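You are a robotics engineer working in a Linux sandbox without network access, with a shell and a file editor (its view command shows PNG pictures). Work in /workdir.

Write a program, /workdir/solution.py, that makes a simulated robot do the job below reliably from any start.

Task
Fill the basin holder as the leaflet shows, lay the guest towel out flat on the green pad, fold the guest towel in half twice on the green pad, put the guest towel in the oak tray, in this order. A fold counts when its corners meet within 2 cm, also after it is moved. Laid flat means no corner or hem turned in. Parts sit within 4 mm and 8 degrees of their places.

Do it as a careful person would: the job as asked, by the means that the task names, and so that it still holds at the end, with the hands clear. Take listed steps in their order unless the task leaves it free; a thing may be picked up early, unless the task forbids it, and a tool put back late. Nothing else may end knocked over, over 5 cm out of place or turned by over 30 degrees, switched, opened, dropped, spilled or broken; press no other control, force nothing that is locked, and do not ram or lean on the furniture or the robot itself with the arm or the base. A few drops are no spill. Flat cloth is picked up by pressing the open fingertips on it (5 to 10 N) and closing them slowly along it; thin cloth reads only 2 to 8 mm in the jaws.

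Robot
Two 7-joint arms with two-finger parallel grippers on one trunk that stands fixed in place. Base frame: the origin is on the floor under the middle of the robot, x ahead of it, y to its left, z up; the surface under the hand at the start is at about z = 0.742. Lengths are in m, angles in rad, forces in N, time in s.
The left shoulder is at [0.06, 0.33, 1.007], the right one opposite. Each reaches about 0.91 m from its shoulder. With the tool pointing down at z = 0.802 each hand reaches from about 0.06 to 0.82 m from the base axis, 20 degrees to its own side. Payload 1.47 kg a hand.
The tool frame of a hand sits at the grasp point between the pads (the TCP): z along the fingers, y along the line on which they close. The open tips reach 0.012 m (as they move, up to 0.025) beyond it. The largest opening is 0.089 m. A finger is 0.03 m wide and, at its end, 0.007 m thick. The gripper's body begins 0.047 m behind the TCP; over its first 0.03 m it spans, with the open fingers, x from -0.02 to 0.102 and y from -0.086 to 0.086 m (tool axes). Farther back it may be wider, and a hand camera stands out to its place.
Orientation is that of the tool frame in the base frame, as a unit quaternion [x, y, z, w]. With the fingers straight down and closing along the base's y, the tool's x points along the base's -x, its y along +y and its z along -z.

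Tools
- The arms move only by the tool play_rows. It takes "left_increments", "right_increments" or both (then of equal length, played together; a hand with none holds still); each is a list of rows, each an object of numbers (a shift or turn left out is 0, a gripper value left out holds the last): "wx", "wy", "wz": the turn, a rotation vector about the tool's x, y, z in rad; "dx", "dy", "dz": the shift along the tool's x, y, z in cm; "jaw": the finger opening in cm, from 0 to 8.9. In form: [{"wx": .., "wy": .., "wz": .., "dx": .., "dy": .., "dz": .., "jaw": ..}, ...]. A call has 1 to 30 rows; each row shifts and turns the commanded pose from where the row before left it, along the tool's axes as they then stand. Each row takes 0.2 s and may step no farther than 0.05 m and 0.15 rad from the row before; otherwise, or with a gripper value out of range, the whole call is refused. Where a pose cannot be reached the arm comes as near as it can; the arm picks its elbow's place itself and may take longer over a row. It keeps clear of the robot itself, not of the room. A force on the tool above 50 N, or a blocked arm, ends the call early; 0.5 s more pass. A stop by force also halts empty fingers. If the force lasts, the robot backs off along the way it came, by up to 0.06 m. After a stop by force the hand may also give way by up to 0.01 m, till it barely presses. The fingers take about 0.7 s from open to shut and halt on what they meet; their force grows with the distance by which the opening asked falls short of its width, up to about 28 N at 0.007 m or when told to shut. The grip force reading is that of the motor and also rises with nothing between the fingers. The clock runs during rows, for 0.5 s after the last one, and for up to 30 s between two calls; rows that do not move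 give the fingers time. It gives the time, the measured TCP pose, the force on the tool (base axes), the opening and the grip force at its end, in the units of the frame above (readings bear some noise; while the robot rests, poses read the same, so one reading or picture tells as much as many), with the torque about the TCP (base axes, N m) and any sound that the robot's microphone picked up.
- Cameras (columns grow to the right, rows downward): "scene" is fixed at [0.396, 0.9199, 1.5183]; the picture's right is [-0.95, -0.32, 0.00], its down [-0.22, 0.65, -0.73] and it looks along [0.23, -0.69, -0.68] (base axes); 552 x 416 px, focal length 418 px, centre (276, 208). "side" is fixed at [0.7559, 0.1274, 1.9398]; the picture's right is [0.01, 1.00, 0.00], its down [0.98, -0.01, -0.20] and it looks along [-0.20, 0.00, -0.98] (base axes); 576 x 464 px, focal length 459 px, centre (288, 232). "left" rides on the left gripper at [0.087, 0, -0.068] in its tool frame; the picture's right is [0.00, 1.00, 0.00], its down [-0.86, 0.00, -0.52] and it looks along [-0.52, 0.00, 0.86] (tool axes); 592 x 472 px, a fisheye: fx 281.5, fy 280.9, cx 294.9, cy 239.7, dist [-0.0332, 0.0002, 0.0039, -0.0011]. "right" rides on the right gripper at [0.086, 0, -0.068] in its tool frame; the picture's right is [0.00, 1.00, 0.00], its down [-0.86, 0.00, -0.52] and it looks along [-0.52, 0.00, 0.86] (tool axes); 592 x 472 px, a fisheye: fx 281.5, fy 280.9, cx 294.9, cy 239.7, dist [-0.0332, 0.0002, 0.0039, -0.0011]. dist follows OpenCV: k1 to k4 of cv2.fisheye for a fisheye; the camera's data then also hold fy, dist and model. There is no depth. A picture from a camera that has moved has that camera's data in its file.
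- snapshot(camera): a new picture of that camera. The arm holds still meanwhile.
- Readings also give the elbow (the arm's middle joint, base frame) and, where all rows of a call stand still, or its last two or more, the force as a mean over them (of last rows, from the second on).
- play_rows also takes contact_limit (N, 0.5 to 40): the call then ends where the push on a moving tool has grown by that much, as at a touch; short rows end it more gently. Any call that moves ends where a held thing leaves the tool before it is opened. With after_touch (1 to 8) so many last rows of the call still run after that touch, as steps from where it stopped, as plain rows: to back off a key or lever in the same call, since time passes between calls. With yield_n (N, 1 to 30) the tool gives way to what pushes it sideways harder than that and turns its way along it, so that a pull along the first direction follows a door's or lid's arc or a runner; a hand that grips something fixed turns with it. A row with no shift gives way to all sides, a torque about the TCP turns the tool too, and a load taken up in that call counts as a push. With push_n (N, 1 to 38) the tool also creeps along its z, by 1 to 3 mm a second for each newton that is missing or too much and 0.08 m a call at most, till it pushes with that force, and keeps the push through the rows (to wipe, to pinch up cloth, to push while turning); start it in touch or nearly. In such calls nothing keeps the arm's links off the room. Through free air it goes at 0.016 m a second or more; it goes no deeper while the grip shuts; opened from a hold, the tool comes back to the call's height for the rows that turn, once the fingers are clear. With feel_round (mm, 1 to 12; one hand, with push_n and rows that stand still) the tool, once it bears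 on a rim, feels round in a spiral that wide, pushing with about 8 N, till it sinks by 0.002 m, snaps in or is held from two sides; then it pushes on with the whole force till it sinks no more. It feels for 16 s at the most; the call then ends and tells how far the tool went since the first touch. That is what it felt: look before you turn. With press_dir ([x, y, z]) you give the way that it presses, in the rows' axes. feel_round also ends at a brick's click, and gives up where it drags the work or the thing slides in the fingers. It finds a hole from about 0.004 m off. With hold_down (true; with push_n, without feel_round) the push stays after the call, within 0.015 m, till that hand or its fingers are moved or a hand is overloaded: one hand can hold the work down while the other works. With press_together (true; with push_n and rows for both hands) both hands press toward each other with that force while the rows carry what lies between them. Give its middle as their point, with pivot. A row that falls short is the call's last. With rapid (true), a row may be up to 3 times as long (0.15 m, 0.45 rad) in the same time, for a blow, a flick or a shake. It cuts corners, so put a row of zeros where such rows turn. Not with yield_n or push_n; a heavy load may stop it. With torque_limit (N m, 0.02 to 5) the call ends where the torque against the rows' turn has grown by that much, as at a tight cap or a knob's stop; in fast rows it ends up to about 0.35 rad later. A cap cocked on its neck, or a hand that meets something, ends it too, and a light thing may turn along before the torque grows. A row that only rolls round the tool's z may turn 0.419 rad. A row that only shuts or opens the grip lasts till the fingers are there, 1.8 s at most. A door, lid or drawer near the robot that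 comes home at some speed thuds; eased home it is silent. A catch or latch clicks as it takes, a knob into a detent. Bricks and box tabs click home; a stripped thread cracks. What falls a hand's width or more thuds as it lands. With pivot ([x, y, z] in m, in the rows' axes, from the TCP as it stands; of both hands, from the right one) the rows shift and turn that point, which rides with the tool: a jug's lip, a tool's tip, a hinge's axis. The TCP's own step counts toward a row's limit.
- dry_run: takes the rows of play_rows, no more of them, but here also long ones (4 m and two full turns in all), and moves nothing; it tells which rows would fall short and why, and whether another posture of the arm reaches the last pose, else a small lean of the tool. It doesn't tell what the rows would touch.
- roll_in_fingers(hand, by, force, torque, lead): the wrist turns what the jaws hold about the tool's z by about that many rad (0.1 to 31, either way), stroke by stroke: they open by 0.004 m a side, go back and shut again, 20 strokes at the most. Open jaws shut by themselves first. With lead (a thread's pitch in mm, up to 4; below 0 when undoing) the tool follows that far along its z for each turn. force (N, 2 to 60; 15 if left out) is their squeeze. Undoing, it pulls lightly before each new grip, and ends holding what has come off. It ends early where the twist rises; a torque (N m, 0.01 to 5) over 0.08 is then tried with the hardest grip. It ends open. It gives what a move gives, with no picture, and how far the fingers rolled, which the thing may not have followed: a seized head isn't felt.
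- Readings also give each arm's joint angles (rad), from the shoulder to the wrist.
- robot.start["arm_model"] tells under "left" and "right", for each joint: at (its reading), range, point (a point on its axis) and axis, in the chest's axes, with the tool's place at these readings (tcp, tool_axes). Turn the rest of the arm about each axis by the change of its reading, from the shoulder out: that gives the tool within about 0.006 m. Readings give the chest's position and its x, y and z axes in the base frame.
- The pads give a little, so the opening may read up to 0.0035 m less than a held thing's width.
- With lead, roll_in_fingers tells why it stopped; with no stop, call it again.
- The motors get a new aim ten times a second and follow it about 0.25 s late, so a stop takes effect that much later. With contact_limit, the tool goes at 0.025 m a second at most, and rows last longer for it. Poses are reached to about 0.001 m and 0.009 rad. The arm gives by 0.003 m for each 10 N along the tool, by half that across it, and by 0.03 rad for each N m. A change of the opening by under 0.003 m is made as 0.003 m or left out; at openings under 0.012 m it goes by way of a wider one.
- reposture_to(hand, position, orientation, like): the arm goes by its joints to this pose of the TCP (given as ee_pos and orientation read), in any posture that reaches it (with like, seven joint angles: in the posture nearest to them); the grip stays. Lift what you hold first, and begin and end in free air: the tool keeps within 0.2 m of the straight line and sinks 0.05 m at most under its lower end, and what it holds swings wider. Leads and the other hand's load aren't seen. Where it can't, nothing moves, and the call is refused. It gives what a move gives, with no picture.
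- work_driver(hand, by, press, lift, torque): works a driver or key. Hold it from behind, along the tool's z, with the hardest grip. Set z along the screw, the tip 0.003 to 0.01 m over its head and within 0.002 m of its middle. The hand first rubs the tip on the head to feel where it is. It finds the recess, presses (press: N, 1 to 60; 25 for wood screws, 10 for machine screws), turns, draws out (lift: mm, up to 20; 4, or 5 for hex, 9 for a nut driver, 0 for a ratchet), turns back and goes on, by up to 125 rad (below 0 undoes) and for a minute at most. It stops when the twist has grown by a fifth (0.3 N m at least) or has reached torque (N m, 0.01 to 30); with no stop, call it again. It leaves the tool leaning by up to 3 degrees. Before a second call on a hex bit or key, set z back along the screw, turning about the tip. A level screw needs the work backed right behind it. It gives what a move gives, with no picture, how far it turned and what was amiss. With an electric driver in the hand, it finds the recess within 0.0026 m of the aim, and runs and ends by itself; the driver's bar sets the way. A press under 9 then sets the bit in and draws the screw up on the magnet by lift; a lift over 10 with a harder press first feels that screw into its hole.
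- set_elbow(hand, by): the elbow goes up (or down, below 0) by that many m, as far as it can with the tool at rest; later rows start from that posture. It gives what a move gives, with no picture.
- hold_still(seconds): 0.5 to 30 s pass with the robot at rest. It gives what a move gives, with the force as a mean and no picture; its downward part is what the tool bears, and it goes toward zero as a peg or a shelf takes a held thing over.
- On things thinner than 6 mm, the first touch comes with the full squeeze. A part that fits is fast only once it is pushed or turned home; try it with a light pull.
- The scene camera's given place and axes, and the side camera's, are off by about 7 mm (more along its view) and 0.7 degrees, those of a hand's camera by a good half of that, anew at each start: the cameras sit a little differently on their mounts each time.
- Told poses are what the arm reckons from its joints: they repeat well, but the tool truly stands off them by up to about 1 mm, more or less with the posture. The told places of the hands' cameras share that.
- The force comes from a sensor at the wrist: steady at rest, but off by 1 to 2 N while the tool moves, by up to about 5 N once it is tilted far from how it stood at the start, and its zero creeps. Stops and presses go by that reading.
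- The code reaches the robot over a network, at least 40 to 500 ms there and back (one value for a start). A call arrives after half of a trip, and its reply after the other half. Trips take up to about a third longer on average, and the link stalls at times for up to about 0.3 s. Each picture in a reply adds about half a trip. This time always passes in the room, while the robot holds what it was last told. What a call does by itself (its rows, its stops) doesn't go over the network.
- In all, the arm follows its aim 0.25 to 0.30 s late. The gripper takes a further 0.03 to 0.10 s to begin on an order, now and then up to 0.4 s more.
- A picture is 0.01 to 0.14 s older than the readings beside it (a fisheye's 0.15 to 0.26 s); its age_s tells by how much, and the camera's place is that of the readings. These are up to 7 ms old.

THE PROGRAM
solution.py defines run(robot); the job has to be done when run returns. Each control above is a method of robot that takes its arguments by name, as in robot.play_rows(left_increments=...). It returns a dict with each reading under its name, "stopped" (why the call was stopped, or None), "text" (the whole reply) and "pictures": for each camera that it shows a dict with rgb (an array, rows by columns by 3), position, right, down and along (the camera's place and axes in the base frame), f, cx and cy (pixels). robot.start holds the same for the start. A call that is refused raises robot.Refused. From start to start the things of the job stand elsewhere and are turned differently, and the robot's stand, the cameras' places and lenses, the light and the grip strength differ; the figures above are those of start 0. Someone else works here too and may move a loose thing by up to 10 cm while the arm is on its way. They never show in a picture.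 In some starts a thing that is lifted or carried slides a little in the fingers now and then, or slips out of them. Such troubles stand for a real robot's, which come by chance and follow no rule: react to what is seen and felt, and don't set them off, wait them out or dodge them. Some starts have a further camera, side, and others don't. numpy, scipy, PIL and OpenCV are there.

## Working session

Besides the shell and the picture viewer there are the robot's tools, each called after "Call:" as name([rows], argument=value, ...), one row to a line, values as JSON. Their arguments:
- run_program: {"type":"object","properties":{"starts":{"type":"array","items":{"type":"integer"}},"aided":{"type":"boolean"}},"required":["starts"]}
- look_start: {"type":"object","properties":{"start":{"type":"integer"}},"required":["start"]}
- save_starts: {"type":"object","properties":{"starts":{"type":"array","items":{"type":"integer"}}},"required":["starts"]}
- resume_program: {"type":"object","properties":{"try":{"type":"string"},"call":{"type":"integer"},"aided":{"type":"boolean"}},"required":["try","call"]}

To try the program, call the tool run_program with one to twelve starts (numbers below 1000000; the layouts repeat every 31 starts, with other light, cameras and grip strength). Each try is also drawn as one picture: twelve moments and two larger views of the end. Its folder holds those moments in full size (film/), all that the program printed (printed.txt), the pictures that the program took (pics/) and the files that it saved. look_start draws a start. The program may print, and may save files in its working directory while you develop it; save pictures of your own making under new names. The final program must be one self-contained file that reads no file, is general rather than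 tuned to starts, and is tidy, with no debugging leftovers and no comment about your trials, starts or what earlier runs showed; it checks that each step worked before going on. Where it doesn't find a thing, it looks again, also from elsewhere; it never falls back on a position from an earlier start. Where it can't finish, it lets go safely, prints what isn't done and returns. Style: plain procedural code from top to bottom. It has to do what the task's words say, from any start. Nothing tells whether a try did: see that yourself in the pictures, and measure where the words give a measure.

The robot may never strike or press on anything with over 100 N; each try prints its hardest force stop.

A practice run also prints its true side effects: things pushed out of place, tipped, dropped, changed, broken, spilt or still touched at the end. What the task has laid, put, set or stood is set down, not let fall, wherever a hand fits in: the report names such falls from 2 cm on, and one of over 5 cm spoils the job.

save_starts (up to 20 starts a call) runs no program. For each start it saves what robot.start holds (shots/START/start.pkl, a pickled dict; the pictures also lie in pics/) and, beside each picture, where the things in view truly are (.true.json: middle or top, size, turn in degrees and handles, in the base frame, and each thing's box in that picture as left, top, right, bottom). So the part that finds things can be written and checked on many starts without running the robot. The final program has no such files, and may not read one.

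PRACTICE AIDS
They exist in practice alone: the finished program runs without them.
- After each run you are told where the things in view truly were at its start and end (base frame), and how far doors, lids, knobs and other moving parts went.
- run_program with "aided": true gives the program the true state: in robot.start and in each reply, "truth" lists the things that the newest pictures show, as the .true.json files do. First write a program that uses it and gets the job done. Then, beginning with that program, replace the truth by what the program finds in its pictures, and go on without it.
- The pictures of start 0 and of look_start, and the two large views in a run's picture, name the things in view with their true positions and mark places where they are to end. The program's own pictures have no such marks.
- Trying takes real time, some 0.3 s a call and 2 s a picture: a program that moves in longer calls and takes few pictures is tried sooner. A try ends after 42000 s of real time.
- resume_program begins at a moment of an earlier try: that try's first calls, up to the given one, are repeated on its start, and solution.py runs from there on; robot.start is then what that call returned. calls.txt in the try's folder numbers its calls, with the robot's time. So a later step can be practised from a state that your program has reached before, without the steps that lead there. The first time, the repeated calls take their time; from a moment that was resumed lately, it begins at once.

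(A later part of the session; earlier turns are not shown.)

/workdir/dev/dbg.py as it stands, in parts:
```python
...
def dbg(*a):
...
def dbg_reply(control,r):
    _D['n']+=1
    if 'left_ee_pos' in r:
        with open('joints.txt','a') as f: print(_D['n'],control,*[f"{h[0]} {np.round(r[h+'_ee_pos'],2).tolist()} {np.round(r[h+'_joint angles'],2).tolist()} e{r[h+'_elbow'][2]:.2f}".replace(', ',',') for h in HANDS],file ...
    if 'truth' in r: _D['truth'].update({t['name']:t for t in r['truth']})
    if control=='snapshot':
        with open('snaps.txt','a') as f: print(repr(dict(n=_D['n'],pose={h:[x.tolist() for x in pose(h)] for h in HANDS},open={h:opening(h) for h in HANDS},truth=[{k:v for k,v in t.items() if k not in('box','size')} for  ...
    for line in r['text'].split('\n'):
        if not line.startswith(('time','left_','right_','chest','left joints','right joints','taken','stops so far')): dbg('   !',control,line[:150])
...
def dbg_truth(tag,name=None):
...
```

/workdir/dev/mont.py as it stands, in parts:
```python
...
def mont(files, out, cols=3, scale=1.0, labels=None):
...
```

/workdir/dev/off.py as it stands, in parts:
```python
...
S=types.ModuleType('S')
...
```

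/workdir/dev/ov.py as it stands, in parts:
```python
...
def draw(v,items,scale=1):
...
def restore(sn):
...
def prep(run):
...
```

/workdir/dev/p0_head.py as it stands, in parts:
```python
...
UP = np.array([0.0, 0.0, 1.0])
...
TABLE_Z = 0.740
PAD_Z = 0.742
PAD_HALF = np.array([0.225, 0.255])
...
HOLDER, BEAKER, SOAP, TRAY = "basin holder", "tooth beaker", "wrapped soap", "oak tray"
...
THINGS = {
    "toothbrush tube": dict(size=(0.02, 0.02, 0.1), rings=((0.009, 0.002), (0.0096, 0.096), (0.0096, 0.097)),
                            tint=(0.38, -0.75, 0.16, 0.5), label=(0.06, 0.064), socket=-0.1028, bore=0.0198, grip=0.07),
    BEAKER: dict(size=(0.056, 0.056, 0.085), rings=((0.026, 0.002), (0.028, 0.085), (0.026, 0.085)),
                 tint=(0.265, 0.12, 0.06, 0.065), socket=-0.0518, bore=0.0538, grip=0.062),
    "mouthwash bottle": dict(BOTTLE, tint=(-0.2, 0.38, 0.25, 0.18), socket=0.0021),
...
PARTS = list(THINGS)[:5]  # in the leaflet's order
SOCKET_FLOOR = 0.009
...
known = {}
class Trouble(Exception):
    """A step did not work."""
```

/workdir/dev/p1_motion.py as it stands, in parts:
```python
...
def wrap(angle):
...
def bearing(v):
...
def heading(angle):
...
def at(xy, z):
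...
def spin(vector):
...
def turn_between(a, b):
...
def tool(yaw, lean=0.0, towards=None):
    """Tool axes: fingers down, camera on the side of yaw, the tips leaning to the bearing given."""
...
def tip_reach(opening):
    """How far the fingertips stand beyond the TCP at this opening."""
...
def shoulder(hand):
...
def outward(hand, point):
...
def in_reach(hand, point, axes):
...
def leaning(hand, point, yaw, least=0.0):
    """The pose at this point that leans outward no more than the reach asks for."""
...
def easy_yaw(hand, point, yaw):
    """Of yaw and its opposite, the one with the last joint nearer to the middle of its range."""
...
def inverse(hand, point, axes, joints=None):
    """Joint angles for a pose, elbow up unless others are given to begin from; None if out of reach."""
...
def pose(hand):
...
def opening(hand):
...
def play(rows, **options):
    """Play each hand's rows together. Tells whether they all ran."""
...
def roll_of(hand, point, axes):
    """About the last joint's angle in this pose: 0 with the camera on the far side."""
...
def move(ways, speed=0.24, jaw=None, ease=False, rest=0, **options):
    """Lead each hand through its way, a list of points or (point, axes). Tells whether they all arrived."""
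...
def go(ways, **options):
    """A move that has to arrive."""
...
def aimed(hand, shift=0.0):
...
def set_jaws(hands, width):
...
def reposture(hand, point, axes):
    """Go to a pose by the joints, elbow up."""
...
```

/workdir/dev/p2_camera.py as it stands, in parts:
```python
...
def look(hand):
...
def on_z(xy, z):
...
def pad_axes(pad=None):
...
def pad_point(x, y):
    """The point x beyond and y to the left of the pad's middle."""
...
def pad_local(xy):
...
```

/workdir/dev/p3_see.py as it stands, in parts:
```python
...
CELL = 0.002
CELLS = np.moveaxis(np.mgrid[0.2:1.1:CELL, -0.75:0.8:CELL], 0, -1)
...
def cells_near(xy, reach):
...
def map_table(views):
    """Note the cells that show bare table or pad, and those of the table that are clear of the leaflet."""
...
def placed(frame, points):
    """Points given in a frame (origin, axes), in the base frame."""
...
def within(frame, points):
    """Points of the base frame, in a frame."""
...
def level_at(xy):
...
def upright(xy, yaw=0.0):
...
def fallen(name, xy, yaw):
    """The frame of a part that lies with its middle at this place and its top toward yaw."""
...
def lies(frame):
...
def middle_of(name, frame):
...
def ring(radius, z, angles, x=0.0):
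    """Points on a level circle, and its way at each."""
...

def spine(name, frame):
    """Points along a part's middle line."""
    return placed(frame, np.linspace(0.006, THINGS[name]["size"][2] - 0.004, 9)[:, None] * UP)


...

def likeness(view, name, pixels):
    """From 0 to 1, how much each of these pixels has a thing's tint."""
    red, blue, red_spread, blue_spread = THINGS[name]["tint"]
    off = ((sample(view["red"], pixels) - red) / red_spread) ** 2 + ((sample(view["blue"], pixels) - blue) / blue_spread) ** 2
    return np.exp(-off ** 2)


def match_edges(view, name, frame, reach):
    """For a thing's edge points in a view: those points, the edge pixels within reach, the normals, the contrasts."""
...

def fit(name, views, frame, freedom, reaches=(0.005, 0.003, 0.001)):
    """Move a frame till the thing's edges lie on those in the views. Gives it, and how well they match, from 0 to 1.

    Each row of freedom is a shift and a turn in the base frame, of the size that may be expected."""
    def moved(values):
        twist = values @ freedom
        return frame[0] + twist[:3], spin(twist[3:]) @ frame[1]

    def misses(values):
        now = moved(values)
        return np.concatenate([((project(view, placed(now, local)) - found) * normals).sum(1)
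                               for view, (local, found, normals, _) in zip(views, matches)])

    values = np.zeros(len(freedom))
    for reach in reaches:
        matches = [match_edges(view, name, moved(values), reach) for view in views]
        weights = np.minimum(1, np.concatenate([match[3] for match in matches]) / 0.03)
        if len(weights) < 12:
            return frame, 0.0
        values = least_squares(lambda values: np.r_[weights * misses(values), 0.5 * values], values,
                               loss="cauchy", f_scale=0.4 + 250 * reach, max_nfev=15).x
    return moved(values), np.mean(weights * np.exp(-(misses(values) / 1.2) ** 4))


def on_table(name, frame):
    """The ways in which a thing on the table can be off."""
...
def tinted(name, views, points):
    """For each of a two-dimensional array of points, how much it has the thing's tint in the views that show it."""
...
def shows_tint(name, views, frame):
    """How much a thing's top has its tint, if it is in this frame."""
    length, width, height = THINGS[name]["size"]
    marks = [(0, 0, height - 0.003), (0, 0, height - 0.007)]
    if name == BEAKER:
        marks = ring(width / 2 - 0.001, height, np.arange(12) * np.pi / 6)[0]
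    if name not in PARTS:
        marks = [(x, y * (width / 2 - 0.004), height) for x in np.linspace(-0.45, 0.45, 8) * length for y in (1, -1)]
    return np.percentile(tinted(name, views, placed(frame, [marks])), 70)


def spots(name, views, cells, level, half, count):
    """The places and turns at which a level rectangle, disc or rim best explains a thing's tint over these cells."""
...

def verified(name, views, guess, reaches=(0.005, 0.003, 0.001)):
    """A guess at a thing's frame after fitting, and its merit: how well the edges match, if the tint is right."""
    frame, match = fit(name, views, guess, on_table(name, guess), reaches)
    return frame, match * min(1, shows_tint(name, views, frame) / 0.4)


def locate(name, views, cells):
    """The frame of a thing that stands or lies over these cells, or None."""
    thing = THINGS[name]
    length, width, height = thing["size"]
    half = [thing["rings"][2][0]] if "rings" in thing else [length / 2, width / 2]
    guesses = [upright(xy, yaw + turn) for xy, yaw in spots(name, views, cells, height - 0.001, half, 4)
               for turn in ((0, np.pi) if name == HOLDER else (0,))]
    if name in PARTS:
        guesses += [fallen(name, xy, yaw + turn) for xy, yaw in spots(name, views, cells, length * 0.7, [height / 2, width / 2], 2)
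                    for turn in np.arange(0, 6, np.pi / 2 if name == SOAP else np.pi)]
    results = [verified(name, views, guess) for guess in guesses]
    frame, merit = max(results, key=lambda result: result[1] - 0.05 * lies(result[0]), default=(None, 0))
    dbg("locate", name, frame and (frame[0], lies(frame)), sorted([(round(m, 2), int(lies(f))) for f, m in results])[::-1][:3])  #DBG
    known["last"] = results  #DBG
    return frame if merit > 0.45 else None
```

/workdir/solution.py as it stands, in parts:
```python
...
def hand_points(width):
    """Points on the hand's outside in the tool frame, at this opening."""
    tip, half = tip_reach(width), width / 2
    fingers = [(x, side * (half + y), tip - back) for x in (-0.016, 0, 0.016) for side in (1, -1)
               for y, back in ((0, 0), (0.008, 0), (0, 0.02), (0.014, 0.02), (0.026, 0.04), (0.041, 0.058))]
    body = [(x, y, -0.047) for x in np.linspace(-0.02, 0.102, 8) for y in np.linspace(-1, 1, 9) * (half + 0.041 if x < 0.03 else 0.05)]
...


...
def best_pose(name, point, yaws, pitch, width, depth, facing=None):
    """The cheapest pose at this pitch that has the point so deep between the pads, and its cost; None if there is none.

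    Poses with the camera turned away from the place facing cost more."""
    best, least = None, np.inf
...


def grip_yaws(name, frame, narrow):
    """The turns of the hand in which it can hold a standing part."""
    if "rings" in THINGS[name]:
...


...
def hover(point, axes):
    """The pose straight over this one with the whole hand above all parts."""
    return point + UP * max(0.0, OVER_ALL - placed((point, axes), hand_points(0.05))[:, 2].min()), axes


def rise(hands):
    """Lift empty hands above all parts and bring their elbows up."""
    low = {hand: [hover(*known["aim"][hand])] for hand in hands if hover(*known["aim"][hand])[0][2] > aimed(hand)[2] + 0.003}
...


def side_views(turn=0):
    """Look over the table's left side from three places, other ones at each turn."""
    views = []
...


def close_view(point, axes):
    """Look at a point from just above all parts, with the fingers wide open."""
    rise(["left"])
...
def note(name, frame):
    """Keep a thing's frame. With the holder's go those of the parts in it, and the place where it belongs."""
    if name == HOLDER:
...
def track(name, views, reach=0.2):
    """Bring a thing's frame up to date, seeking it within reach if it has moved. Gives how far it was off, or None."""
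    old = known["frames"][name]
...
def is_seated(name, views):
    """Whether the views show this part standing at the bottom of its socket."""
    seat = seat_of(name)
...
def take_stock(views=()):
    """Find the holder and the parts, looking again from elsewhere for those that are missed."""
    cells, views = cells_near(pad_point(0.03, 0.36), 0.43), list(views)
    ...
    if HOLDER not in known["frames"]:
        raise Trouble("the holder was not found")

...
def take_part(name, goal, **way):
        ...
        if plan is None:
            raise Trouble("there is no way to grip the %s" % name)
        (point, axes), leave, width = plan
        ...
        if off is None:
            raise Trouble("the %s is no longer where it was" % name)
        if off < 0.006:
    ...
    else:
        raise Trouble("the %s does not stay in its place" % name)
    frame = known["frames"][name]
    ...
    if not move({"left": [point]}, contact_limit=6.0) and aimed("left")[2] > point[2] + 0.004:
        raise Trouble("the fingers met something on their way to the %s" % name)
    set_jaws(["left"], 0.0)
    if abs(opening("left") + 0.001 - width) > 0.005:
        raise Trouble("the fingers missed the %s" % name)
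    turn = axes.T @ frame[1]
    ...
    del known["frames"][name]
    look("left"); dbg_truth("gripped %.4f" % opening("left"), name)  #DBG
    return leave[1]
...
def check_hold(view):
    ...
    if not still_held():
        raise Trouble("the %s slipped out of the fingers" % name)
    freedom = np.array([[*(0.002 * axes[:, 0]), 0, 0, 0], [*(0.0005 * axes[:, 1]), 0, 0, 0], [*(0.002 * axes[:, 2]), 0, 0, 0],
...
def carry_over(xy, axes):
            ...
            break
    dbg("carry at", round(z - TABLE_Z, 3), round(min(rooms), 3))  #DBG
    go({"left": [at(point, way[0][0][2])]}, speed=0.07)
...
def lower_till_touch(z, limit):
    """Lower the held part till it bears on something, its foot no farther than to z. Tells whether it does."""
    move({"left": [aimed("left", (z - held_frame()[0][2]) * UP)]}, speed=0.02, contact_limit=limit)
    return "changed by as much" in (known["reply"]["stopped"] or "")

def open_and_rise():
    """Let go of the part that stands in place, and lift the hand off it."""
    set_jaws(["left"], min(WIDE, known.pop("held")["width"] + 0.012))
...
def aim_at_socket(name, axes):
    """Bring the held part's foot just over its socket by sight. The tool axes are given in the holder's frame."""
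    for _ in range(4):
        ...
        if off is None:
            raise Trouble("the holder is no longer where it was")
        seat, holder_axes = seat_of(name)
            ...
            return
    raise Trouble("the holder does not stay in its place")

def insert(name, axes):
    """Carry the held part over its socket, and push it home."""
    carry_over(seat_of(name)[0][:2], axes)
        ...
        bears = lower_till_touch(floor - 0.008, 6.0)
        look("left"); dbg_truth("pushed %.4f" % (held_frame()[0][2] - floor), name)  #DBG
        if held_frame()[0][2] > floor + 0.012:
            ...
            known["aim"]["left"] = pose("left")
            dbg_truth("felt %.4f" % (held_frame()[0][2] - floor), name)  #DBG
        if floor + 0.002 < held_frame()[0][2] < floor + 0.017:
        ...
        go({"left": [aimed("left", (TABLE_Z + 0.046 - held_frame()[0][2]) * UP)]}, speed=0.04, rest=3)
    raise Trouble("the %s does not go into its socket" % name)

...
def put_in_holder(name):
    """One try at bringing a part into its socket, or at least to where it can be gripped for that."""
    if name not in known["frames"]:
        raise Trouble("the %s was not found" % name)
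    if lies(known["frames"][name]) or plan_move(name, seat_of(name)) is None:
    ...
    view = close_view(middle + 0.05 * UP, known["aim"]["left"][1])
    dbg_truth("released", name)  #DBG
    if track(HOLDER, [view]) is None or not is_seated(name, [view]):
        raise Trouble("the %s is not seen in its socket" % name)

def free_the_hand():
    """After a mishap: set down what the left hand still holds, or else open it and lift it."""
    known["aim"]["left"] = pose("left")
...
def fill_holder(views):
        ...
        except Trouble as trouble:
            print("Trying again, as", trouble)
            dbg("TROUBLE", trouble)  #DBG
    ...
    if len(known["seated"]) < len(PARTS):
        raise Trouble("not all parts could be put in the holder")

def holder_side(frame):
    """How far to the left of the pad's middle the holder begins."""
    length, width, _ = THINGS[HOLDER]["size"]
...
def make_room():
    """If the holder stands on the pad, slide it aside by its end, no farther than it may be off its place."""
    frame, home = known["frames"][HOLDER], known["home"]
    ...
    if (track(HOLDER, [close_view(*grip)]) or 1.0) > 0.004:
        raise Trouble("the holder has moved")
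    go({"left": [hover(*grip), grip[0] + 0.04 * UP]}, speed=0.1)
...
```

```bash
cd /workdir && python3 - <<'E'
import re
p='dev/p3_see.py'; s=open(p).read()
a=s.index('def spine('); b=s.index('def likeness(')
s=s[:a]+'''def gap_to(name, frame, points):
    """About how far outside a thing each of these points lies."""
    size, local = np.array(THINGS[name]["size"]), within(frame, points)
    beside = (np.abs(local[..., :2]) - size[:2] / 2).max(-1)
    if "rings" in THINGS[name]:
        beside = np.hypot(local[..., 0], local[..., 1]) - size[0] / 2
    return np.maximum(beside, np.abs(local[..., 2] - size[2] / 2) - size[2] / 2)


def held_frame(hand_pose=None):
    """The frame of the part in the left hand, if that is in this pose."""
    point, axes = hand_pose or pose("left")
    return point + axes @ known["held"]["offset"], axes @ known["held"]["turn"]


def unhidden(eye, points, but):
    """Which of these points no part but the one named hides from the eye."""
    frames = dict(known["frames"], **({known["held"]["name"]: held_frame()} if "held" in known else {}))
    sights = points[:, None] + np.linspace(0.01, 0.8, 40)[:, None] * (eye - points)[:, None]
    clear = points[:, 2] > (TABLE_Z + THINGS[HOLDER]["size"][2] + 0.003) * (but in known["seated"])
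    for name in PARTS:
        if name != but and name in frames:
            clear &= gap_to(name, frames[name], sights).min(1) > 0.002
    return clear


'''+s[b:]
s=s.replace('''def fit(name, views, frame, freedom''','''def match_all(view, name, frame, reach):
    """As match_edges, with the parts in the holder counted as belonging to it."""
    matches = [match_edges(view, name, frame, reach)]
    for part in known["seated"] if name == HOLDER else ():
        seat = [THINGS[part]["socket"], 0, SOCKET_FLOOR]
        local, found, normals, contrasts = match_edges(view, part, (placed(frame, seat), frame[1]), reach)
        matches.append((local[::2] + seat, found[::2], normals[::2], contrasts[::2]))
    return [np.concatenate(column) for column in zip(*matches)]


def fit(name, views, frame, freedom''')
s=s.replace("matches = [match_edges(view, name, moved(values), reach) for view in views]","matches = [match_all(view, name, moved(values), reach) for view in views]")
s=s.replace('''    """How much a thing's top has its tint, if it is in this frame."""
    length, width, height = THINGS[name]["size"]
    marks = [(0, 0, height - 0.003), (0, 0, height - 0.007)]''','''    """From 0 to 1, how much a thing's upper end has its tint, if it is in this frame."""
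    length, width, height = THINGS[name]["size"]
    marks = [(0, 0, height - below) for below in (0.003, 0.007, 0.015, 0.025)]''')
s=s.replace("return np.percentile(tinted(name, views, placed(frame, [marks])), 70)","return min(1.0, np.percentile(tinted(name, views, placed(frame, [marks])), 70) / 0.4)")
s=s.replace('''    """A guess at a thing's frame after fitting, and its merit: how well the edges match, if the tint is right."""
    frame, match = fit(name, views, guess, on_table(name, guess), reaches)
    return frame, match * min(1, shows_tint(name, views, frame) / 0.4)''','''    """A guess at a thing's frame after fitting, and its merit from 0 to 1: how well its edges and its tint match."""
    frame, match = fit(name, views, guess, on_table(name, guess), reaches)
    return frame, match * (0.65 + 0.35 * shows_tint(name, views, frame))''')
s=s.replace('''def locate(name, views, cells):
    """The frame of a thing that stands or lies over these cells, or None."""''','''def locate(name, views, cells, least=0.55):
    """The frame of a thing that stands or lies over these cells, or None if no place has this merit."""''')
s=s.replace("return frame if merit > 0.45 else None","return frame if merit > least else None")
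open(p,'w').write(s)
E
cat > dev/p3_holder.py <<'E'
# ---------------------------------------------------------------- planning grips

OVER_ALL = TABLE_Z + 0.122  # above every part, in the holder or not
OVER_HOLDER = TABLE_Z + 0.047
WIDE = 0.088


def hand_points(width):
    """Points on the hand's outside in the tool frame, at this opening."""
    tip, half = tip_reach(width), width / 2
    fingers = [(x, side * (half + y), tip - back) for x in (-0.016, 0, 0.016) for side in (1, -1)
               for y, back in ((0, 0), (0.008, 0), (0, 0.02), (0.014, 0.02), (0.026, 0.04), (0.041, 0.058))]
    body = [(x, y, -0.047) for x in np.linspace(-0.02, 0.102, 8)
            for y in np.linspace(-1, 1, 9) * (half + 0.041 if x < 0.03 else 0.05)]
    wrist = [(*(0.048 * heading(angle)), z) for angle in np.arange(12) * np.pi / 6 for z in (-0.08, -0.12, -0.16, -0.2, -0.25)]
    return np.array(fingers + body + wrist)


def clearance(points, *but):
    """How far these points keep from all things but those named."""
    return min([gap_to(name, frame, points).min() for name, frame in known["frames"].items() if name not in but] + [1.0])


def best_pose(names, point, yaws, pitch, width, depth, facing=None):
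    """The cheapest pose at this pitch that has the point so deep between the pads, and its cost; None if there is none.

    It keeps clear of all but the things named. Poses with the camera turned away from the place facing cost more."""
    best, least = None, np.inf
    for yaw in yaws:
        axes = tool(yaw, pitch)
        tcp = point - depth * axes[:, 2]
        roll = abs(roll_of("left", tcp, axes))
        if roll < 2.85 and in_reach("left", tcp, axes) and in_reach("left", tcp + 0.125 * UP, axes):
            points = placed((tcp, axes), hand_points(width))
            room = clearance(points, *names)
            cost = 0.03 * roll + 40 * max(0, 0.012 - room) + 0.5 * abs(pitch)
            cost += 0 if facing is None else max(0, heading(yaw) @ (point - facing)[:2])
            if room > 0.002 and points[:, 2].min() > level_at(point) and cost < least:
                best, least = (tcp, axes), cost
    return best, least


def grip_yaws(name, frame, narrow):
    """The turns of the hand in which it can hold a standing part."""
    if "rings" in THINGS[name]:
        return np.arange(24) * np.pi / 12
    return bearing(frame[1][:, 0]) + narrow * np.pi / 2 + np.array([0, np.pi])


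def grip_ways(name, goal, narrow):
    """The ways to bring a part into the frame goal: the hand's turns and its pitch at first, and the same at last."""
    frame, pitches = known["frames"][name], np.r_[0, np.arange(-0.3, 1.2, 0.1)]
    if not lies(frame):
        return [(grip_yaws(name, frame, narrow), pitch, grip_yaws(name, goal, narrow), pitch) for pitch in pitches]
    top = bearing(frame[1][:, 2])
    if lies(goal):
        return [([top + turn], pitch, [bearing(goal[1][:, 2]) + turn], pitch) for pitch in pitches for turn in (0, np.pi)]
    return [([top + turn], pitch, grip_yaws(name, goal, narrow), pitch + np.pi / 2 - turn)
            for turn, pitch in ((0, -0.35), (0, -0.5), (np.pi, 0.8), (np.pi, 0.95))]


def plan_move(name, goal, tips=False, narrow=False):
    """The poses for taking a part and for leaving it in the frame goal, and its width; or None.

    With tips it is held by its top between the fingertips; with narrow, by its narrow way."""
    thing, frame = THINGS[name], known["frames"][name]
    thickness, width, length = thing["size"]
    width = thickness if narrow else width
    height, depth = (length - 0.009, 0.016) if tips else (thing["grip"], 0.01)
    if lies(frame):
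        height = length / 2 if lies(goal) else min(height, length - 0.014)
    best, least = None, np.inf
    for yaws, pitch, last_yaws, last_pitch in grip_ways(name, goal, narrow):
        deep = max(depth, lies(frame) * (0.025 + (0.016 * abs(np.sin(pitch)) + 0.001 - thickness / 2) / np.cos(pitch)))
        take, cost = best_pose([name], placed(frame, height * UP), yaws, pitch, width + 0.02, deep)
        if cost < least and deep < 0.03:
            leave, more = best_pose([name], placed(goal, height * UP), last_yaws, last_pitch, width + 0.012, deep,
                                    known["frames"][HOLDER][0])
            if cost + more < least and inverse("left", *leave) is not None:
                best, least = (take, leave, width), cost + more
    return best


def seat_of(name):
    holder = known["frames"][HOLDER]
    return placed(holder, [THINGS[name]["socket"], 0, SOCKET_FLOOR]), holder[1]


def free_places(name, reach=0.52):
    """Bare places near the holder and at about this reach, the best first."""
    room = ndimage.distance_transform_edt(known["bare"]) * CELL
    for other, frame in known["frames"].items():
        if other != name:
            room = np.minimum(room, gap_to(other, frame, on_z(CELLS, TABLE_Z + 0.01)))
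    step = np.abs((np.abs(pad_local(CELLS)) - PAD_HALF).max(-1))
    merit = np.minimum(room, 0.08) - 0.1 * np.abs(np.linalg.norm(CELLS - shoulder("left")[:2], axis=-1) - reach)
    merit -= 0.03 * np.linalg.norm(CELLS - known["frames"][HOLDER][0][:2], axis=-1) + (step < 0.04) + (room < 0.04)
    places = []
    while len(places) < 12 and (not places or merit.max() > -0.5):
        places.append(CELLS[np.unravel_index(merit.argmax(), merit.shape)])
        merit[np.linalg.norm(CELLS - places[-1], axis=-1) < 0.05] = -9
    return places


# ---------------------------------------------------------------- finding the holder and the parts

def hover(point, axes, extra=0.0):
    """The pose straight over this one with the whole hand above all parts."""
    return point + UP * max(0.0, OVER_ALL + extra - placed((point, axes), hand_points(0.05))[:, 2].min()), axes


def rise(hands):
    """Lift empty hands above all parts and bring their elbows up."""
    sunk = [hand for hand in hands if abs(known["reply"][hand + "_joint angles"][2]) > 0.7]
    tops = {hand: hover(*known["aim"][hand], 0.05 * (hand in sunk)) for hand in hands}
    low = {hand: [top] for hand, top in tops.items() if top[0][2] > aimed(hand)[2] + 0.003}
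    if low:
        move(low, speed=0.12)
    for hand in sunk:
        reposture(hand, *known["aim"][hand])


def side_views(turn=0):
    """Look over the table's left side from three places, other ones at each turn."""
    views = []
    for x, y, yaw, lean in ((0.62, 0.24, 0.0, 0.45), (0.53, 0.47, 0.0, 0.45), (0.45, 0.38, -1.2, 0.2)):
        rise(["left"])
        point = np.array([x, y, 1.06]) + 0.05 * at(heading(2.0 * turn) * (turn > 0), 0)
        go({"left": [(point, tool(yaw + 0.5 * np.sin(2.0 * turn), lean))]}, jaw=WIDE, rest=2)
        views.append(look("left"))
    return views


def close_view(point, axes):
    """Look at a point from just above all parts, with the fingers wide open."""
    rise(["left"])
    go({"left": [hover(point - 0.08 * axes[:, 2], axes)]}, jaw=WIDE, rest=3)
    return look("left")


def holder_view():
    """Look at the holder across its length, so that no part in it hides another."""
    middle, axes = known["frames"][HOLDER]
    return close_view(*leaning("left", at(middle, OVER_ALL - 0.02), easy_yaw("left", middle, bearing(axes[:, 1]))))


def note(name, frame):
    """Keep a thing's frame. With the holder's go those of the parts in it, and the place where it belongs."""
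    if name == HOLDER:
        frame = at(frame[0], np.clip(frame[0][2], TABLE_Z, PAD_Z)), frame[1]
        if HOLDER not in known["frames"] or np.linalg.norm(frame[0] - known["frames"][HOLDER][0]) > 0.025:
            known["home"] = frame
    known["frames"][name] = frame
    known["frames"].update({part: seat_of(part) for part in known["seated"]})


def track(name, views, reach=0.2):
    """Bring a thing's frame up to date, seeking it within reach if it has moved. Gives how far it was off, or None."""
    old = known["frames"][name]
    frame, merit = verified(name, views, old, (0.003, 0.002, 0.001))
    dbg("track", name, frame[0] - old[0], round(merit, 2))  #DBG
    if merit < (0.7 if name == HOLDER else 0.55):
        other = locate(name, views, cells_near(old[0], reach), max(0.72, merit + 0.15))
        if other is None and merit < 0.5:
            return None
        frame = other or frame
    note(name, frame)
    marks = np.diag(THINGS[name]["size"]) / 2
    return np.linalg.norm(placed(frame, marks) - placed(old, marks), axis=1).max()


def is_seated(name, views):
    """Whether the views show this part standing at the bottom of its socket."""
    seat = seat_of(name)
    frame, match = fit(name, views, seat, np.diag([0.001, 0.001, 0.004, 0.02, 0.02, 0.02]), (0.003, 0.002, 0.001))
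    dbg("seated?", name, frame[0] - seat[0], round(match, 2), round(float(shows_tint(name, views, frame)), 2))  #DBG
    return match > 0.75 - 0.3 * shows_tint(name, views, frame) and frame[0][2] - seat[0][2] < 0.007


def take_stock(views=()):
    """Find the holder and the parts, looking again from elsewhere for those that are missed."""
    cells, views = cells_near(pad_point(0.03, 0.36), 0.43), list(views)
    for turn in range(3):
        views += side_views(turn) if turn or not views else []
        map_table(views)
        if HOLDER not in known["frames"] or track(HOLDER, views, 0.4) is None:
            holder = locate(HOLDER, views, cells)
            if holder is None:
                continue
            note(HOLDER, holder)
        known["seated"] = [name for name in PARTS if is_seated(name, views)]
        for name in PARTS:
            known["frames"].pop(name, None)
            frame = seat_of(name) if name in known["seated"] else locate(name, views, cells)
            if name in known["seated"] or frame and gap_to(HOLDER, known["frames"][HOLDER], frame[0] + 0.01 * UP) > -0.005:
                note(name, frame)
        dbg_truth("stock")  #DBG
        if all(name in known["frames"] for name in PARTS):
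            return
    if HOLDER not in known["frames"]:
        raise Trouble("the holder was not found")


# ---------------------------------------------------------------- filling the holder

def take_part(name, goal, **way):
    """Look at a part from close by and grip it. Gives the tool axes for leaving it in the frame goal."""
    for _ in range(4):
        plan = plan_move(name, goal, **way)
        if plan is None:
            raise Trouble("there is no way to grip the %s" % name)
        (point, axes), leave, width = plan
        dbg("plan", name, [(p[0], round(bearing(p[1][:, 0]), 2), round(np.arcsin(p[1][2, 0]), 2)) for p in plan[:2]])  #DBG
        before, view = known["frames"][name], close_view(point, axes)
        off = track(name, [view])
        if off is None:
            raise Trouble("the %s is no longer where it was" % name)
        if off < 0.006:
            break
    else:
        raise Trouble("the %s does not stay in its place" % name)
    frame = known["frames"][name]
    point, axes = placed(frame, within(before, point)), frame[1] @ before[1].T @ axes
    go({"left": [hover(point, axes)]}, jaw=min(WIDE, width + 0.02), speed=0.12, rest=1)
    go({"left": [at(point, min(aimed("left")[2], point[2] + 0.04))]}, speed=0.1)
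    if not move({"left": [point]}, contact_limit=6.0) and aimed("left")[2] > point[2] + 0.004:
        raise Trouble("the fingers met something on their way to the %s" % name)
    set_jaws(["left"], 0.0)
    if not -0.005 - 0.01 * ("label" in THINGS[name] and "rings" in THINGS[name]) < opening("left") - width < 0.004:
        raise Trouble("the fingers missed the %s" % name)
    known["held"] = dict(name=name, width=opening("left") + 0.001, offset=within(pose("left"), frame[0]) * [1, 0, 1],
                         turn=axes.T @ frame[1], leave=leave[1])
    del known["frames"][name]
    look("left"); dbg_truth("gripped %.4f" % opening("left"), name)  #DBG
    return leave[1]


def still_held():
    return "held" in known and opening("left") > 0.6 * known["held"]["width"]


def pose_for(foot, axes):
    """The hand's pose with these axes that has the held part's foot at this point."""
    return foot - axes @ known["held"]["offset"], axes


def carry_over(xy, axes):
    """Lift the held part no higher than the things on its way ask for, and bring its foot over this place."""
    name, (point, now) = known["held"]["name"], known["aim"]["left"]
    if lies(held_frame()):
        go({"left": [at(point, OVER_ALL + 0.09)]}, speed=0.1)
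        go({"left": [pose_for(at(xy, OVER_ALL + 0.03), axes)]}, speed=0.15, rest=3)
        return
    start = held_frame((point, now))[0]
    end = pose_for(at(xy, start[2]), axes)
    turn = roll_of("left", *end) + outward("left", end[0]) - roll_of("left", point, now) - outward("left", point)
    radius, height = THINGS[name]["size"][1] / 2, THINGS[name]["size"][2]
    outside = np.concatenate([ring(radius, z, np.arange(12) * np.pi / 6)[0] for z in (0, height / 2, height)])
    for z in (OVER_HOLDER, TABLE_Z + 0.065, TABLE_Z + 0.1, OVER_ALL):
        way = [pose_for(at(start[:2] + share * (xy - start[:2]), z), spin(share * turn * UP) @ now)
               for share in np.linspace(0, 1, 25)]
        rooms = [clearance(np.r_[placed(stop, hand_points(known["held"]["width"])), placed(held_frame(stop), outside)])
                 for stop in way]
        if min(rooms) > max(0.006, min(0.013, 0.9 * rooms[0], 0.9 * rooms[-1])):
            break
    dbg("carry at", round(z - TABLE_Z, 3), round(min(rooms), 3))  #DBG
    go({"left": [at(point, way[0][0][2])]}, speed=0.07)
    go({"left": way[6:-1:6] + [pose_for(at(xy, z), axes)]}, speed=0.15, ease=True, rest=3)
    if not still_held():
        raise Trouble("the %s slipped out of the fingers" % name)


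def lower_till_touch(z, limit):
    """Lower the held part till it bears on something, its foot no farther than to z. Tells whether it does."""
    move({"left": [aimed("left", (z - held_frame()[0][2]) * UP)]}, speed=0.02, contact_limit=limit)
    return "changed by as much" in (known["reply"]["stopped"] or "")


def open_and_rise():
    """Let go of the part that stands in place, and lift the hand off it."""
    set_jaws(["left"], min(WIDE, known.pop("held")["width"] + 0.012))
    go({"left": [aimed("left", 0.025 * UP)]}, speed=0.06)
    rise(["left"])


def set_down(foot, axes):
    """Leave the held part on a free place."""
    carry_over(foot[:2], axes)
    go({"left": [pose_for(foot + 0.03 * UP, axes)]}, speed=0.1)
    lower_till_touch(foot[2] - 0.012, 3.0)
    open_and_rise()


def aim_at_socket(name, axes):
    """Bring the held part's foot just over its socket by sight. The tool axes are given in the holder's frame."""
    for _ in range(4):
        off = track(HOLDER, [look("left")])
        dbg_truth("aim", HOLDER)  #DBG
        if off is None:
            raise Trouble("the holder is no longer where it was")
        seat, holder_axes = seat_of(name)
        if off > 0.008:
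            carry_over(seat[:2], holder_axes @ axes)
            continue
        z = held_frame()[0][2]
        go({"left": [pose_for(at(seat, level), holder_axes @ axes) for level in (z, OVER_HOLDER)]}, speed=0.08, rest=3)
        if z < TABLE_Z + 0.07:
            return
    raise Trouble("the holder does not stay in its place")


def insert(name, axes):
    """Carry the held part over its socket, and push it home."""
    carry_over(seat_of(name)[0][:2], axes)
    axes = known["frames"][HOLDER][1].T @ axes
    for twist in (0.0, 0.035, -0.035):
        aim_at_socket(name, spin(twist * UP) @ axes)
        floor = seat_of(name)[0][2]
        lower_till_touch(floor - 0.008, 6.0)
        look("left"); dbg_truth("pushed %.4f" % (held_frame()[0][2] - floor), name)  #DBG
        if held_frame()[0][2] > floor + 0.011 and still_held():
            play({"left": [{"dz": 0.0}] * 10}, push_n=8.0, feel_round=4.0, press_dir=(-pose("left")[1][2]).tolist())
            known["aim"]["left"] = pose("left")
            dbg_truth("felt %.4f" % (held_frame()[0][2] - floor), name)  #DBG
        if floor + 0.002 < held_frame()[0][2] < floor + 0.017 and still_held():
            lower_till_touch(floor - 0.006, 8.0)
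        if not still_held() or held_frame()[0][2] < floor + 0.015:
            open_and_rise()
            return
        go({"left": [aimed("left", 0.015 * UP)]}, speed=0.04, rest=3)
    raise Trouble("the %s does not go into its socket" % name)


def move_aside(name):
    """Bring a part to where it can be gripped for its socket: it lies, or it is hemmed in or far away."""
    if lies(known["frames"][name]):
        moves = [(upright(xy, outward("left", xy)), {}) for xy in free_places(name, 0.62)]
        moves += [(fallen(name, xy, outward("left", xy) + turn), {}) for xy in free_places(name) for turn in (1.8, -1.8)]
    else:
        moves = [(upright(xy, outward("left", xy)), dict(tips=tips, narrow=narrow))
                 for tips in (False, True) for narrow in (False, True) for xy in free_places(name)]
    for goal, way in moves:
        if plan_move(name, goal, **way):
            set_down(goal[0], take_part(name, goal, **way))
            return
    raise Trouble("there is no way to grip the %s" % name)


def put_in_holder(name):
    """One try at bringing a part into its socket, or at least to where it can be gripped for that."""
    if name not in known["frames"]:
        raise Trouble("the %s was not found" % name)
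    if lies(known["frames"][name]) or plan_move(name, seat_of(name)) is None:
        move_aside(name)
        take_stock()
        return
    insert(name, take_part(name, seat_of(name)))
    known["seated"].append(name)
    note(name, seat_of(name))
    views = [holder_view()]
    dbg_truth("released", name)  #DBG
    if track(HOLDER, views) is None or not is_seated(name, views):
        raise Trouble("the %s is not seen in its socket" % name)


def free_the_hand():
    """After a mishap: set down what the left hand still holds, or else open it and lift it."""
    known["aim"]["left"] = pose("left")
    if still_held():
        held = known["held"]
        xy = free_places(held["name"])[0]
        axes = tool(outward("left", xy), np.arcsin(held["leave"][2, 0]))
        set_down(at(xy, level_at(xy) + lies((None, axes @ held["turn"])) * THINGS[held["name"]]["size"][0] / 2), axes)
    else:
        known.pop("held", None)
        set_jaws(["left"], min(WIDE, opening("left") + 0.012))
    rise(["left"])


def fill_holder(views):
    """Put the parts in the holder in the leaflet's order, and see them all there."""
    take_stock(views)
    mishap = False
    for _ in range(16):
        try:
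            if mishap:
                free_the_hand()
                take_stock()
            missing, mishap = [name for name in PARTS if name not in known["seated"]], False
            if not missing:
                return
            put_in_holder(missing[0])
        except Trouble as trouble:
            print("Trying again, as", trouble)
            dbg("TROUBLE", trouble)  #DBG
            mishap = True
    raise Trouble("not all parts could be put in the holder")


def holder_side(frame):
    """How far to the left of the pad's middle the holder begins."""
    length, width, _ = THINGS[HOLDER]["size"]
    return pad_local(placed(frame, [(a * length / 2, b * width / 2, 0) for a in (1, -1) for b in (1, -1)]))[:, 1].min()


def make_room():
    """If the holder stands on the pad, slide it aside by its end, no farther than it may be off its place."""
    frame, home = known["frames"][HOLDER], known["home"]
    if holder_side(frame) > 0.245:
        return
    goals = [(at(home[0][:2] + shift * pad_axes()[:, 1], frame[0][2]), spin(turn * UP) @ home[1])
             for shift in np.arange(0.0, 0.0421, 0.007) for turn in np.linspace(-0.36, 0.36, 13)]
    goal = max(goals, key=lambda goal: min(holder_side(goal), 0.26) - 0.02 * np.linalg.norm(turn_between(frame[1], goal[1]))
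               - 0.1 * np.linalg.norm(goal[0] - frame[0]))
    yaws = bearing(frame[1][:, 0]) + np.array([0, np.pi])
    grip, _ = min((best_pose([HOLDER, SOAP], placed(frame, [0.108, 0, 0.027]), yaws, pitch, WIDE, 0.002)
                   for pitch in np.arange(-0.3, 0.8, 0.1)), key=lambda result: result[1])
    dbg("nudge", holder_side(frame), holder_side(goal), grip and grip[0])  #DBG
    if grip is None:
        return
    if (track(HOLDER, [close_view(*grip)]) or 1.0) > 0.004:
        raise Trouble("the holder has moved")
    go({"left": [hover(*grip), grip[0] + 0.04 * UP]}, speed=0.1)
    go({"left": [grip[0]]}, contact_limit=6.0)
    set_jaws(["left"], 0.0)
    if abs(opening("left") - THINGS[HOLDER]["size"][1]) < 0.005:
        end = placed(goal, within(frame, grip[0])) + 0.001 * UP, goal[1] @ frame[1].T @ grip[1]
        move({"left": [end]}, speed=0.02, contact_limit=20.0)
        turn = wrap(bearing(pose("left")[1][:, 0]) - bearing(grip[1][:, 0]))
        known["frames"][HOLDER] = placed(pose("left"), within(grip, frame[0])), spin(turn * UP) @ frame[1]
        note(HOLDER, known["frames"][HOLDER])
    set_jaws(["left"], WIDE)
    rise(["left"])
    dbg_truth("nudged", HOLDER)  #DBG


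E
cat > /tmp/d.py <<'E'
# offline: replay every holder track and part close view of run 017 with the true frames as prior
import sys,time; sys.path.insert(0,'dev')
from ov import *
for s in map(int,sys.argv[1:]):
    run=f'017_start{s}'; sn=prep(run); out=[]
    for n,d in sn.items():
        if 'left' not in d['file'] or S.HOLDER not in d['frames']: continue
        t=[t for t in d['truth'] if t['name']==S.HOLDER]
        if not t: continue
        v=restore(d); old=S.known['frames'][S.HOLDER]
        if np.linalg.norm(old[0][:2]-t[0]['centre'][:2])>0.007: continue
        if d['held']:
            if np.linalg.norm(S.held_frame()[0][:2]-S.seat_of(d['held']['name'])[0][:2])>0.02 or S.held_frame()[0][2]<0.775: continue
            f,m=S.verified(S.HOLDER,[v],old,(0.003,0.002,0.001))
            e=np.round(1000*(f[0][:2]-t[0]['centre'][:2])).astype(int)
            out.append(f"{n}{d['held']['name'][:1]}{d['held']['name'].split()[-1][:2]}:{m:.2f}({e[0]},{e[1]})")
    print(s,*out)
E
(python3 /tmp/d.py 1 9 13 18 23 & python3 /tmp/d.py 25 26 29 43 55; wait)
```

```text
25 25ttu:0.97(1,-1) 44tbe:0.97(1,-1) 46tbe:0.97(1,-1) 64mbo:0.81(1,-1) 82hbo:0.91(1,-1) 84hbo:0.89(2,-1) 126wso:0.63(1,-1)
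26 25ttu:0.95(0,0) 44tbe:0.97(0,0) 46tbe:0.96(0,-1) 73ttu:0.87(1,-1)
29 25ttu:0.96(0,-1) 43tbe:0.97(1,-1) 61mbo:0.98(0,-1) 79hbo:0.89(1,-1) 81hbo:0.91(0,-1) 130wso:0.84(0,0) 166wso:0.61(-1,0) 209wso:0.63(0,0) 240wso:0.60(-1,0) 308wso:0.63(0,0) 350wso:0.62(-1,0)
43 25ttu:0.97(-1,-1) 44tbe:0.81(1,1) 63mbo:0.87(-1,1) 65mbo:0.39(-3,0) 71mbo:0.44(-3,0) 96mbo:0.96(0,0) 98mbo:0.94(0,0) 101mbo:0.92(0,0) 118hbo:0.79(-2,1) 137wso:0.85(-1,1) 139wso:0.80(-2,1)
55 25ttu:0.98(0,-2) 27ttu:0.96(0,-2) 46tbe:0.96(0,-2) 48tbe:0.92(0,-2) 66mbo:0.98(0,0) 68mbo:0.97(0,0) 86hbo:0.90(1,-1) 88hbo:0.78(1,0) 108wso:0.83(1,-2) 110wso:0.78(2,-1) 117wso:0.78(2,-1) 124wso:0.78(1,-1) 156ttu:0.61(0,0) 180ttu:0.85(0,-1) 182ttu:0.60(0,0) 206ttu:0.80(-1,0) 244ttu:0.70(0,-1) 268ttu:0.88(1,-2) 270ttu:0.60(0,-1) 303ttu:0.75(0,-1) 311ttu:0.87(0,-2) 313ttu:0.60(0,-1) 356ttu:0.88(1,-2) 358ttu:0.63(0,-1)
1 25ttu:0.91(-1,-2) 44tbe:0.72(1,-2) 63mbo:0.96(-1,0) 65mbo:0.53(-1,-1) 89mbo:0.76(-2,0) 113mbo:0.73(-2,0) 137mbo:0.82(-2,0) 161mbo:0.90(-2,0) 186mbo:0.74(-1,0) 204hbo:0.64(-1,0) 234hbo:0.60(-1,0) 265hbo:0.62(-1,-1) 292hbo:0.62(-1,-1) 327hbo:0.61(-1,-1) 360hbo:0.61(-1,0) 379wso:0.91(-1,0) 381wso:0.90(-1,0)
9 25ttu:0.95(0,-1) 43tbe:0.78(0,-1) 61mbo:0.95(1,0) 80hbo:0.58(-1,0) 105hbo:0.59(0,-1) 129hbo:0.90(0,-1) 153hbo:0.90(0,0) 171wso:0.82(0,0) 173wso:0.84(-1,0)
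13 37ttu:0.98(0,-2) 56tbe:0.63(-2,-2) 83tbe:0.50(1,-2) 93tbe:0.81(0,-1)
18 25ttu:0.97(1,1) 43tbe:0.79(1,0)
23 25ttu:0.93(-1,-1) 43tbe:0.54(-1,-1) 67tbe:0.54(-1,-1) 101tbe:0.58(-1,-1) 125tbe:0.59(-1,-1) 149tbe:0.56(-1,-1) 173tbe:0.57(-1,-1) 197tbe:0.55(-1,-1) 221tbe:0.55(-1,-1) 246tbe:0.55(-1,-1) 270tbe:0.55(-1,-1)
```

```bash
cd /workdir && python3 - <<'E'
p='dev/p3_holder.py'; s=open(p).read()
s=s.replace('''    frame, merit = verified(name, views, old, (0.003, 0.002, 0.001))
    dbg("track", name, frame[0] - old[0], round(merit, 2))  #DBG
    if merit < (0.7 if name == HOLDER else 0.55):
        other = locate(name, views, cells_near(old[0], reach), max(0.72, merit + 0.15))
        if other is None and merit < 0.5:''','''    frame, match = fit(name, views, old, on_table(name, old), (0.003, 0.002, 0.001))
    dbg("track", name, frame[0] - old[0], round(match, 2))  #DBG
    if match < (0.72 if name == HOLDER else 0.6):
        other = locate(name, views, cells_near(old[0], reach), max(0.72, match + 0.15))
        if other is None and match < 0.55:''')
open(p,'w').write(s)
p='dev/p3_see.py'; s=open(p).read()
s=s.replace('''def verified(name, views, guess, reaches=(0.005, 0.003, 0.001)):''','''def verified(name, views, guess):''').replace("on_table(name, guess), reaches)","on_table(name, guess))")
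open(p,'w').write(s)
E
cat dev/t_see2.py | head -30; cat dev/t_plan.py | head -40
```

```text
import sys,time; sys.path.insert(0,'/workdir/dev')
from ov import *
for s in map(int,sys.argv[1:]):
    run=f'015_start{s}'; setup(s,run); Vs=views(run); T=truth(s); cells=S.cells_near(np.array([.63,.36]),.42)
    S.map_table(Vs[:6]); print('==',s)
    for sub in (Vs[:6],Vs[3:6]):
      S.known['frames']={}
      for n in [S.HOLDER]+S.PARTS:
        t0=time.time(); f=S.locate(n,sub,cells); R=sorted([(round(float(m),2),int(S.lies(g)),int(1000*np.linalg.norm((S.middle_of(n,g)-T[n]['centre'])[:2]))) for g,m in S.known['last']])[::-1]
        if f is not None: S.known['frames'][n]=f
        dy='' if f is None or 'rings' in S.THINGS[n] else round((np.degrees(S.bearing(f[1][:,0]))-T[n]['yaw']+90)%(180 if n==S.SOAP else 360)-90,1)
        print(n[:9],R[:3],dy,end=' | ')
      print(round(time.time()-t0,1))
import sys,time; sys.path.insert(0,'dev')
from off import *
for s in range(31):
    setup(s); T={**(truth(s+31) if s<9 else {}),**truth(s)}; K=S.known
    pad=T['green pad']['top'] if 'green pad' in T else (np.array(T['oak tray']['centre'])+[.04,.39,0] if 'oak tray' in T else np.array(T['guest towel']['centre'])+[.04,.05,0])
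    K['pad']=np.array([pad[0],pad[1],0.]); K['bare']=np.ones(S.CELLS.shape[:2],bool)
    for n in S.PARTS+[S.HOLDER]:
        if n in T: K['frames'][n]=S.upright(T[n]['centre'],np.radians(T[n]['yaw']))
    out=[]
    for n in S.PARTS:
        if n in K['frames']:
            p=S.plan_move(n,S.seat_of(n))
            if p is None:
                g=S.free_places(n)[0]; ws=[w for w in(dict(),dict(narrow=True),dict(tips=True),dict(tips=True,narrow=True)) if S.plan_move(n,g,**w)]
                K['frames'][n]=g; out.append(f'RELOC{ws[:1]}{S.plan_move(n,S.seat_of(n)) is not None}')
            else:
                room=[S.clearance(S.placed(q,S.hand_points(p[2]+w)),n) for q,w in zip(p[:2],(.02,.012))]
                out.append('%.1f/%d/%d'%(np.arcsin(p[0][1][2,0]),min(99,room[0]*1000),room[1]*1000))
        else: out.append('-')
        K['seated'].append(n); S.note(S.HOLDER,K['frames'][S.HOLDER])
    f=K['frames'][S.HOLDER]; del K['frames'][S.SOAP]
    g,c=min((S.best_pose(S.HOLDER,S.placed(f,[.108,0,.027]),S.bearing(f[1][:,0])+np.array([0,np.pi]),p,.088,.002) for p in np.arange(-.3,.8,.1)),key=lambda r:r[1])
    print(s,*out,'| side %.2f'%S.holder_side(f),g and '%.1f %.2f'%(np.arcsin(g[1][2,0]),c))
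```

```bash
cd /workdir && cat > /tmp/e.py <<'E'
# offline: replay each take_stock of run 017 (three side views)
import sys,time; sys.path.insert(0,'dev')
from ov import *
for s in map(int,sys.argv[1:]):
    run=f'017_start{s}'; sn=prep(run); N=list(sn); out=[]
    ks=[i for i in range(2,len(N)) if np.linalg.norm(np.array(sn[N[i]]['pose']['left'][0])-[.45,.38,1.06])<.01 and 'left' in sn[N[i]]['file'] and not sn[N[i]]['held']]
    for i in ks[:7]:
        V=[restore(sn[N[j]]) for j in(i-2,i-1,i)]
        T={t['name']:t for j in(i-2,i-1,i) for t in sn[N[j]]['truth']}
        S.side_views=lambda turn:[]
        try: S.take_stock(V)
        except S.Trouble as e: out.append(str(e)); continue
        o=f'{N[i]}:'
        for n in S.PARTS+[S.HOLDER]:
            f=S.known['frames'].get(n)
            if f is None: o+='?'; continue
            if n not in T: o+='-'; continue
            e=np.linalg.norm(S.middle_of(n,f)-T[n]['centre'])
            o+=('S' if n in S.known['seated'] else 'L' if S.lies(f) else 'o') if e<0.004 else f'[{n[:9]} {e*1000:.0f} {T[n]["tilt"]}]'
        out.append(o)
    print(s,*out)
E
(python3 /tmp/e.py 1 9 13 18 23 & python3 /tmp/e.py 25 26 29 43 55; wait)
```

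```text
25 15:oooooo 115:SSSSoo
26 15:oooooo 63:SSoooo
29 15:oooooo 114:SSSSoo 150:SSSSoo 180:SSSSoo 193:SSSSoo 223:SSSSoo 254:SSSSoo
43 15:oooooo 85:SSoooo 162:SSSSSo
55 15:ooooo[basin hol 15 1] 144:SSSSoo 170:oSSSoo 196:oSSSoo 232:SSSSoo 258:oSSSoo 284:oSSSoo
1 15:oooooo 79:SSoooo 103:SSoooo 127:SSoooo 151:SSoooo 176:SSoooo 224:SSSooo
9 15:oooooo 94:SSSooo 119:SSSooo 143:SSSooo 189:SSSSSo 203:SSSSSo
13 15:oooooo 73:Sooooo
18 15:oooooo 66:SSoooo 81:SSoooo 96:SSoooo 112:SSoooo 127:SSoooo 143:SSoooo
23 15:oooooo 57:Sooooo 81:Sooooo 91:Sooooo 115:Sooooo 139:Sooooo 163:Sooooo
```

```bash
cd /workdir && cat > /tmp/f.py <<'E'
import sys,time; sys.path.insert(0,'dev')
from ov import *
run='017_start55'; sn=prep(run); N=list(sn); i=N.index(15)
V=[restore(sn[N[j]]) for j in(i-2,i-1,i)]
print([t for t in sn[15]['truth'] if t['name']==S.HOLDER],S.known['pad'])
S.map_table(V); cells=S.cells_near(S.pad_point(0.03, 0.36), 0.43)
print(S.spots(S.HOLDER,V,cells,.029,[.1215,.036],4))
f=S.locate(S.HOLDER,V,cells); print([(g[0],round(S.bearing(g[1][:,0]),2),round(m,2)) for g,m in S.known['last']])
mont([draw(v,[(S.HOLDER,f)]) for v in V],'v/a.png',3,0.8)
E
python3 /tmp/f.py
```

```text
[{'name': 'basin holder', 'centre': [0.374, 0.202, 0.756], 'yaw': -84.0, 'tilt': 1, 'foot_top_z': [0.74, 0.773]}] [ 0.5276 -0.1001 -0.002 ]
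[(array([0.388, 0.206]), np.float64(1.580246913580247)), (array([0.316, 0.554]), np.float64(1.5308641975308643)), (array([0.388, 0.084]), np.float64(1.5308641975308643)), (array([0.29, 0.41]), np.float64(1.3333333333333335))]
[(array([0.3886, 0.2028, 0.7403]), np.float64(1.58), np.float64(0.36)), (array([0.3888, 0.2023, 0.7421]), np.float64(-1.51), np.float64(0.56)), (array([0.3131, 0.5545, 0.7407]), np.float64(1.48), np.float64(0.27)), (array([0.3103, 0.5546, 0.7315]), np.float64(-1.65), np.float64(0.3)), (array([0.3855, 0.0796, 0.7422]), np.float64(1.56), np.float64(0.38)), (array([0.3863, 0.082 , 0.7401]), np.float64(-1.64), np.float64(0.32)), (array([0.2874, 0.4095, 0.7402]), np.float64(1.3), np.float64(0.33)), (array([0.2888, 0.4104, 0.7405]), np.float64(-1.77), np.float64(0.37))]
```

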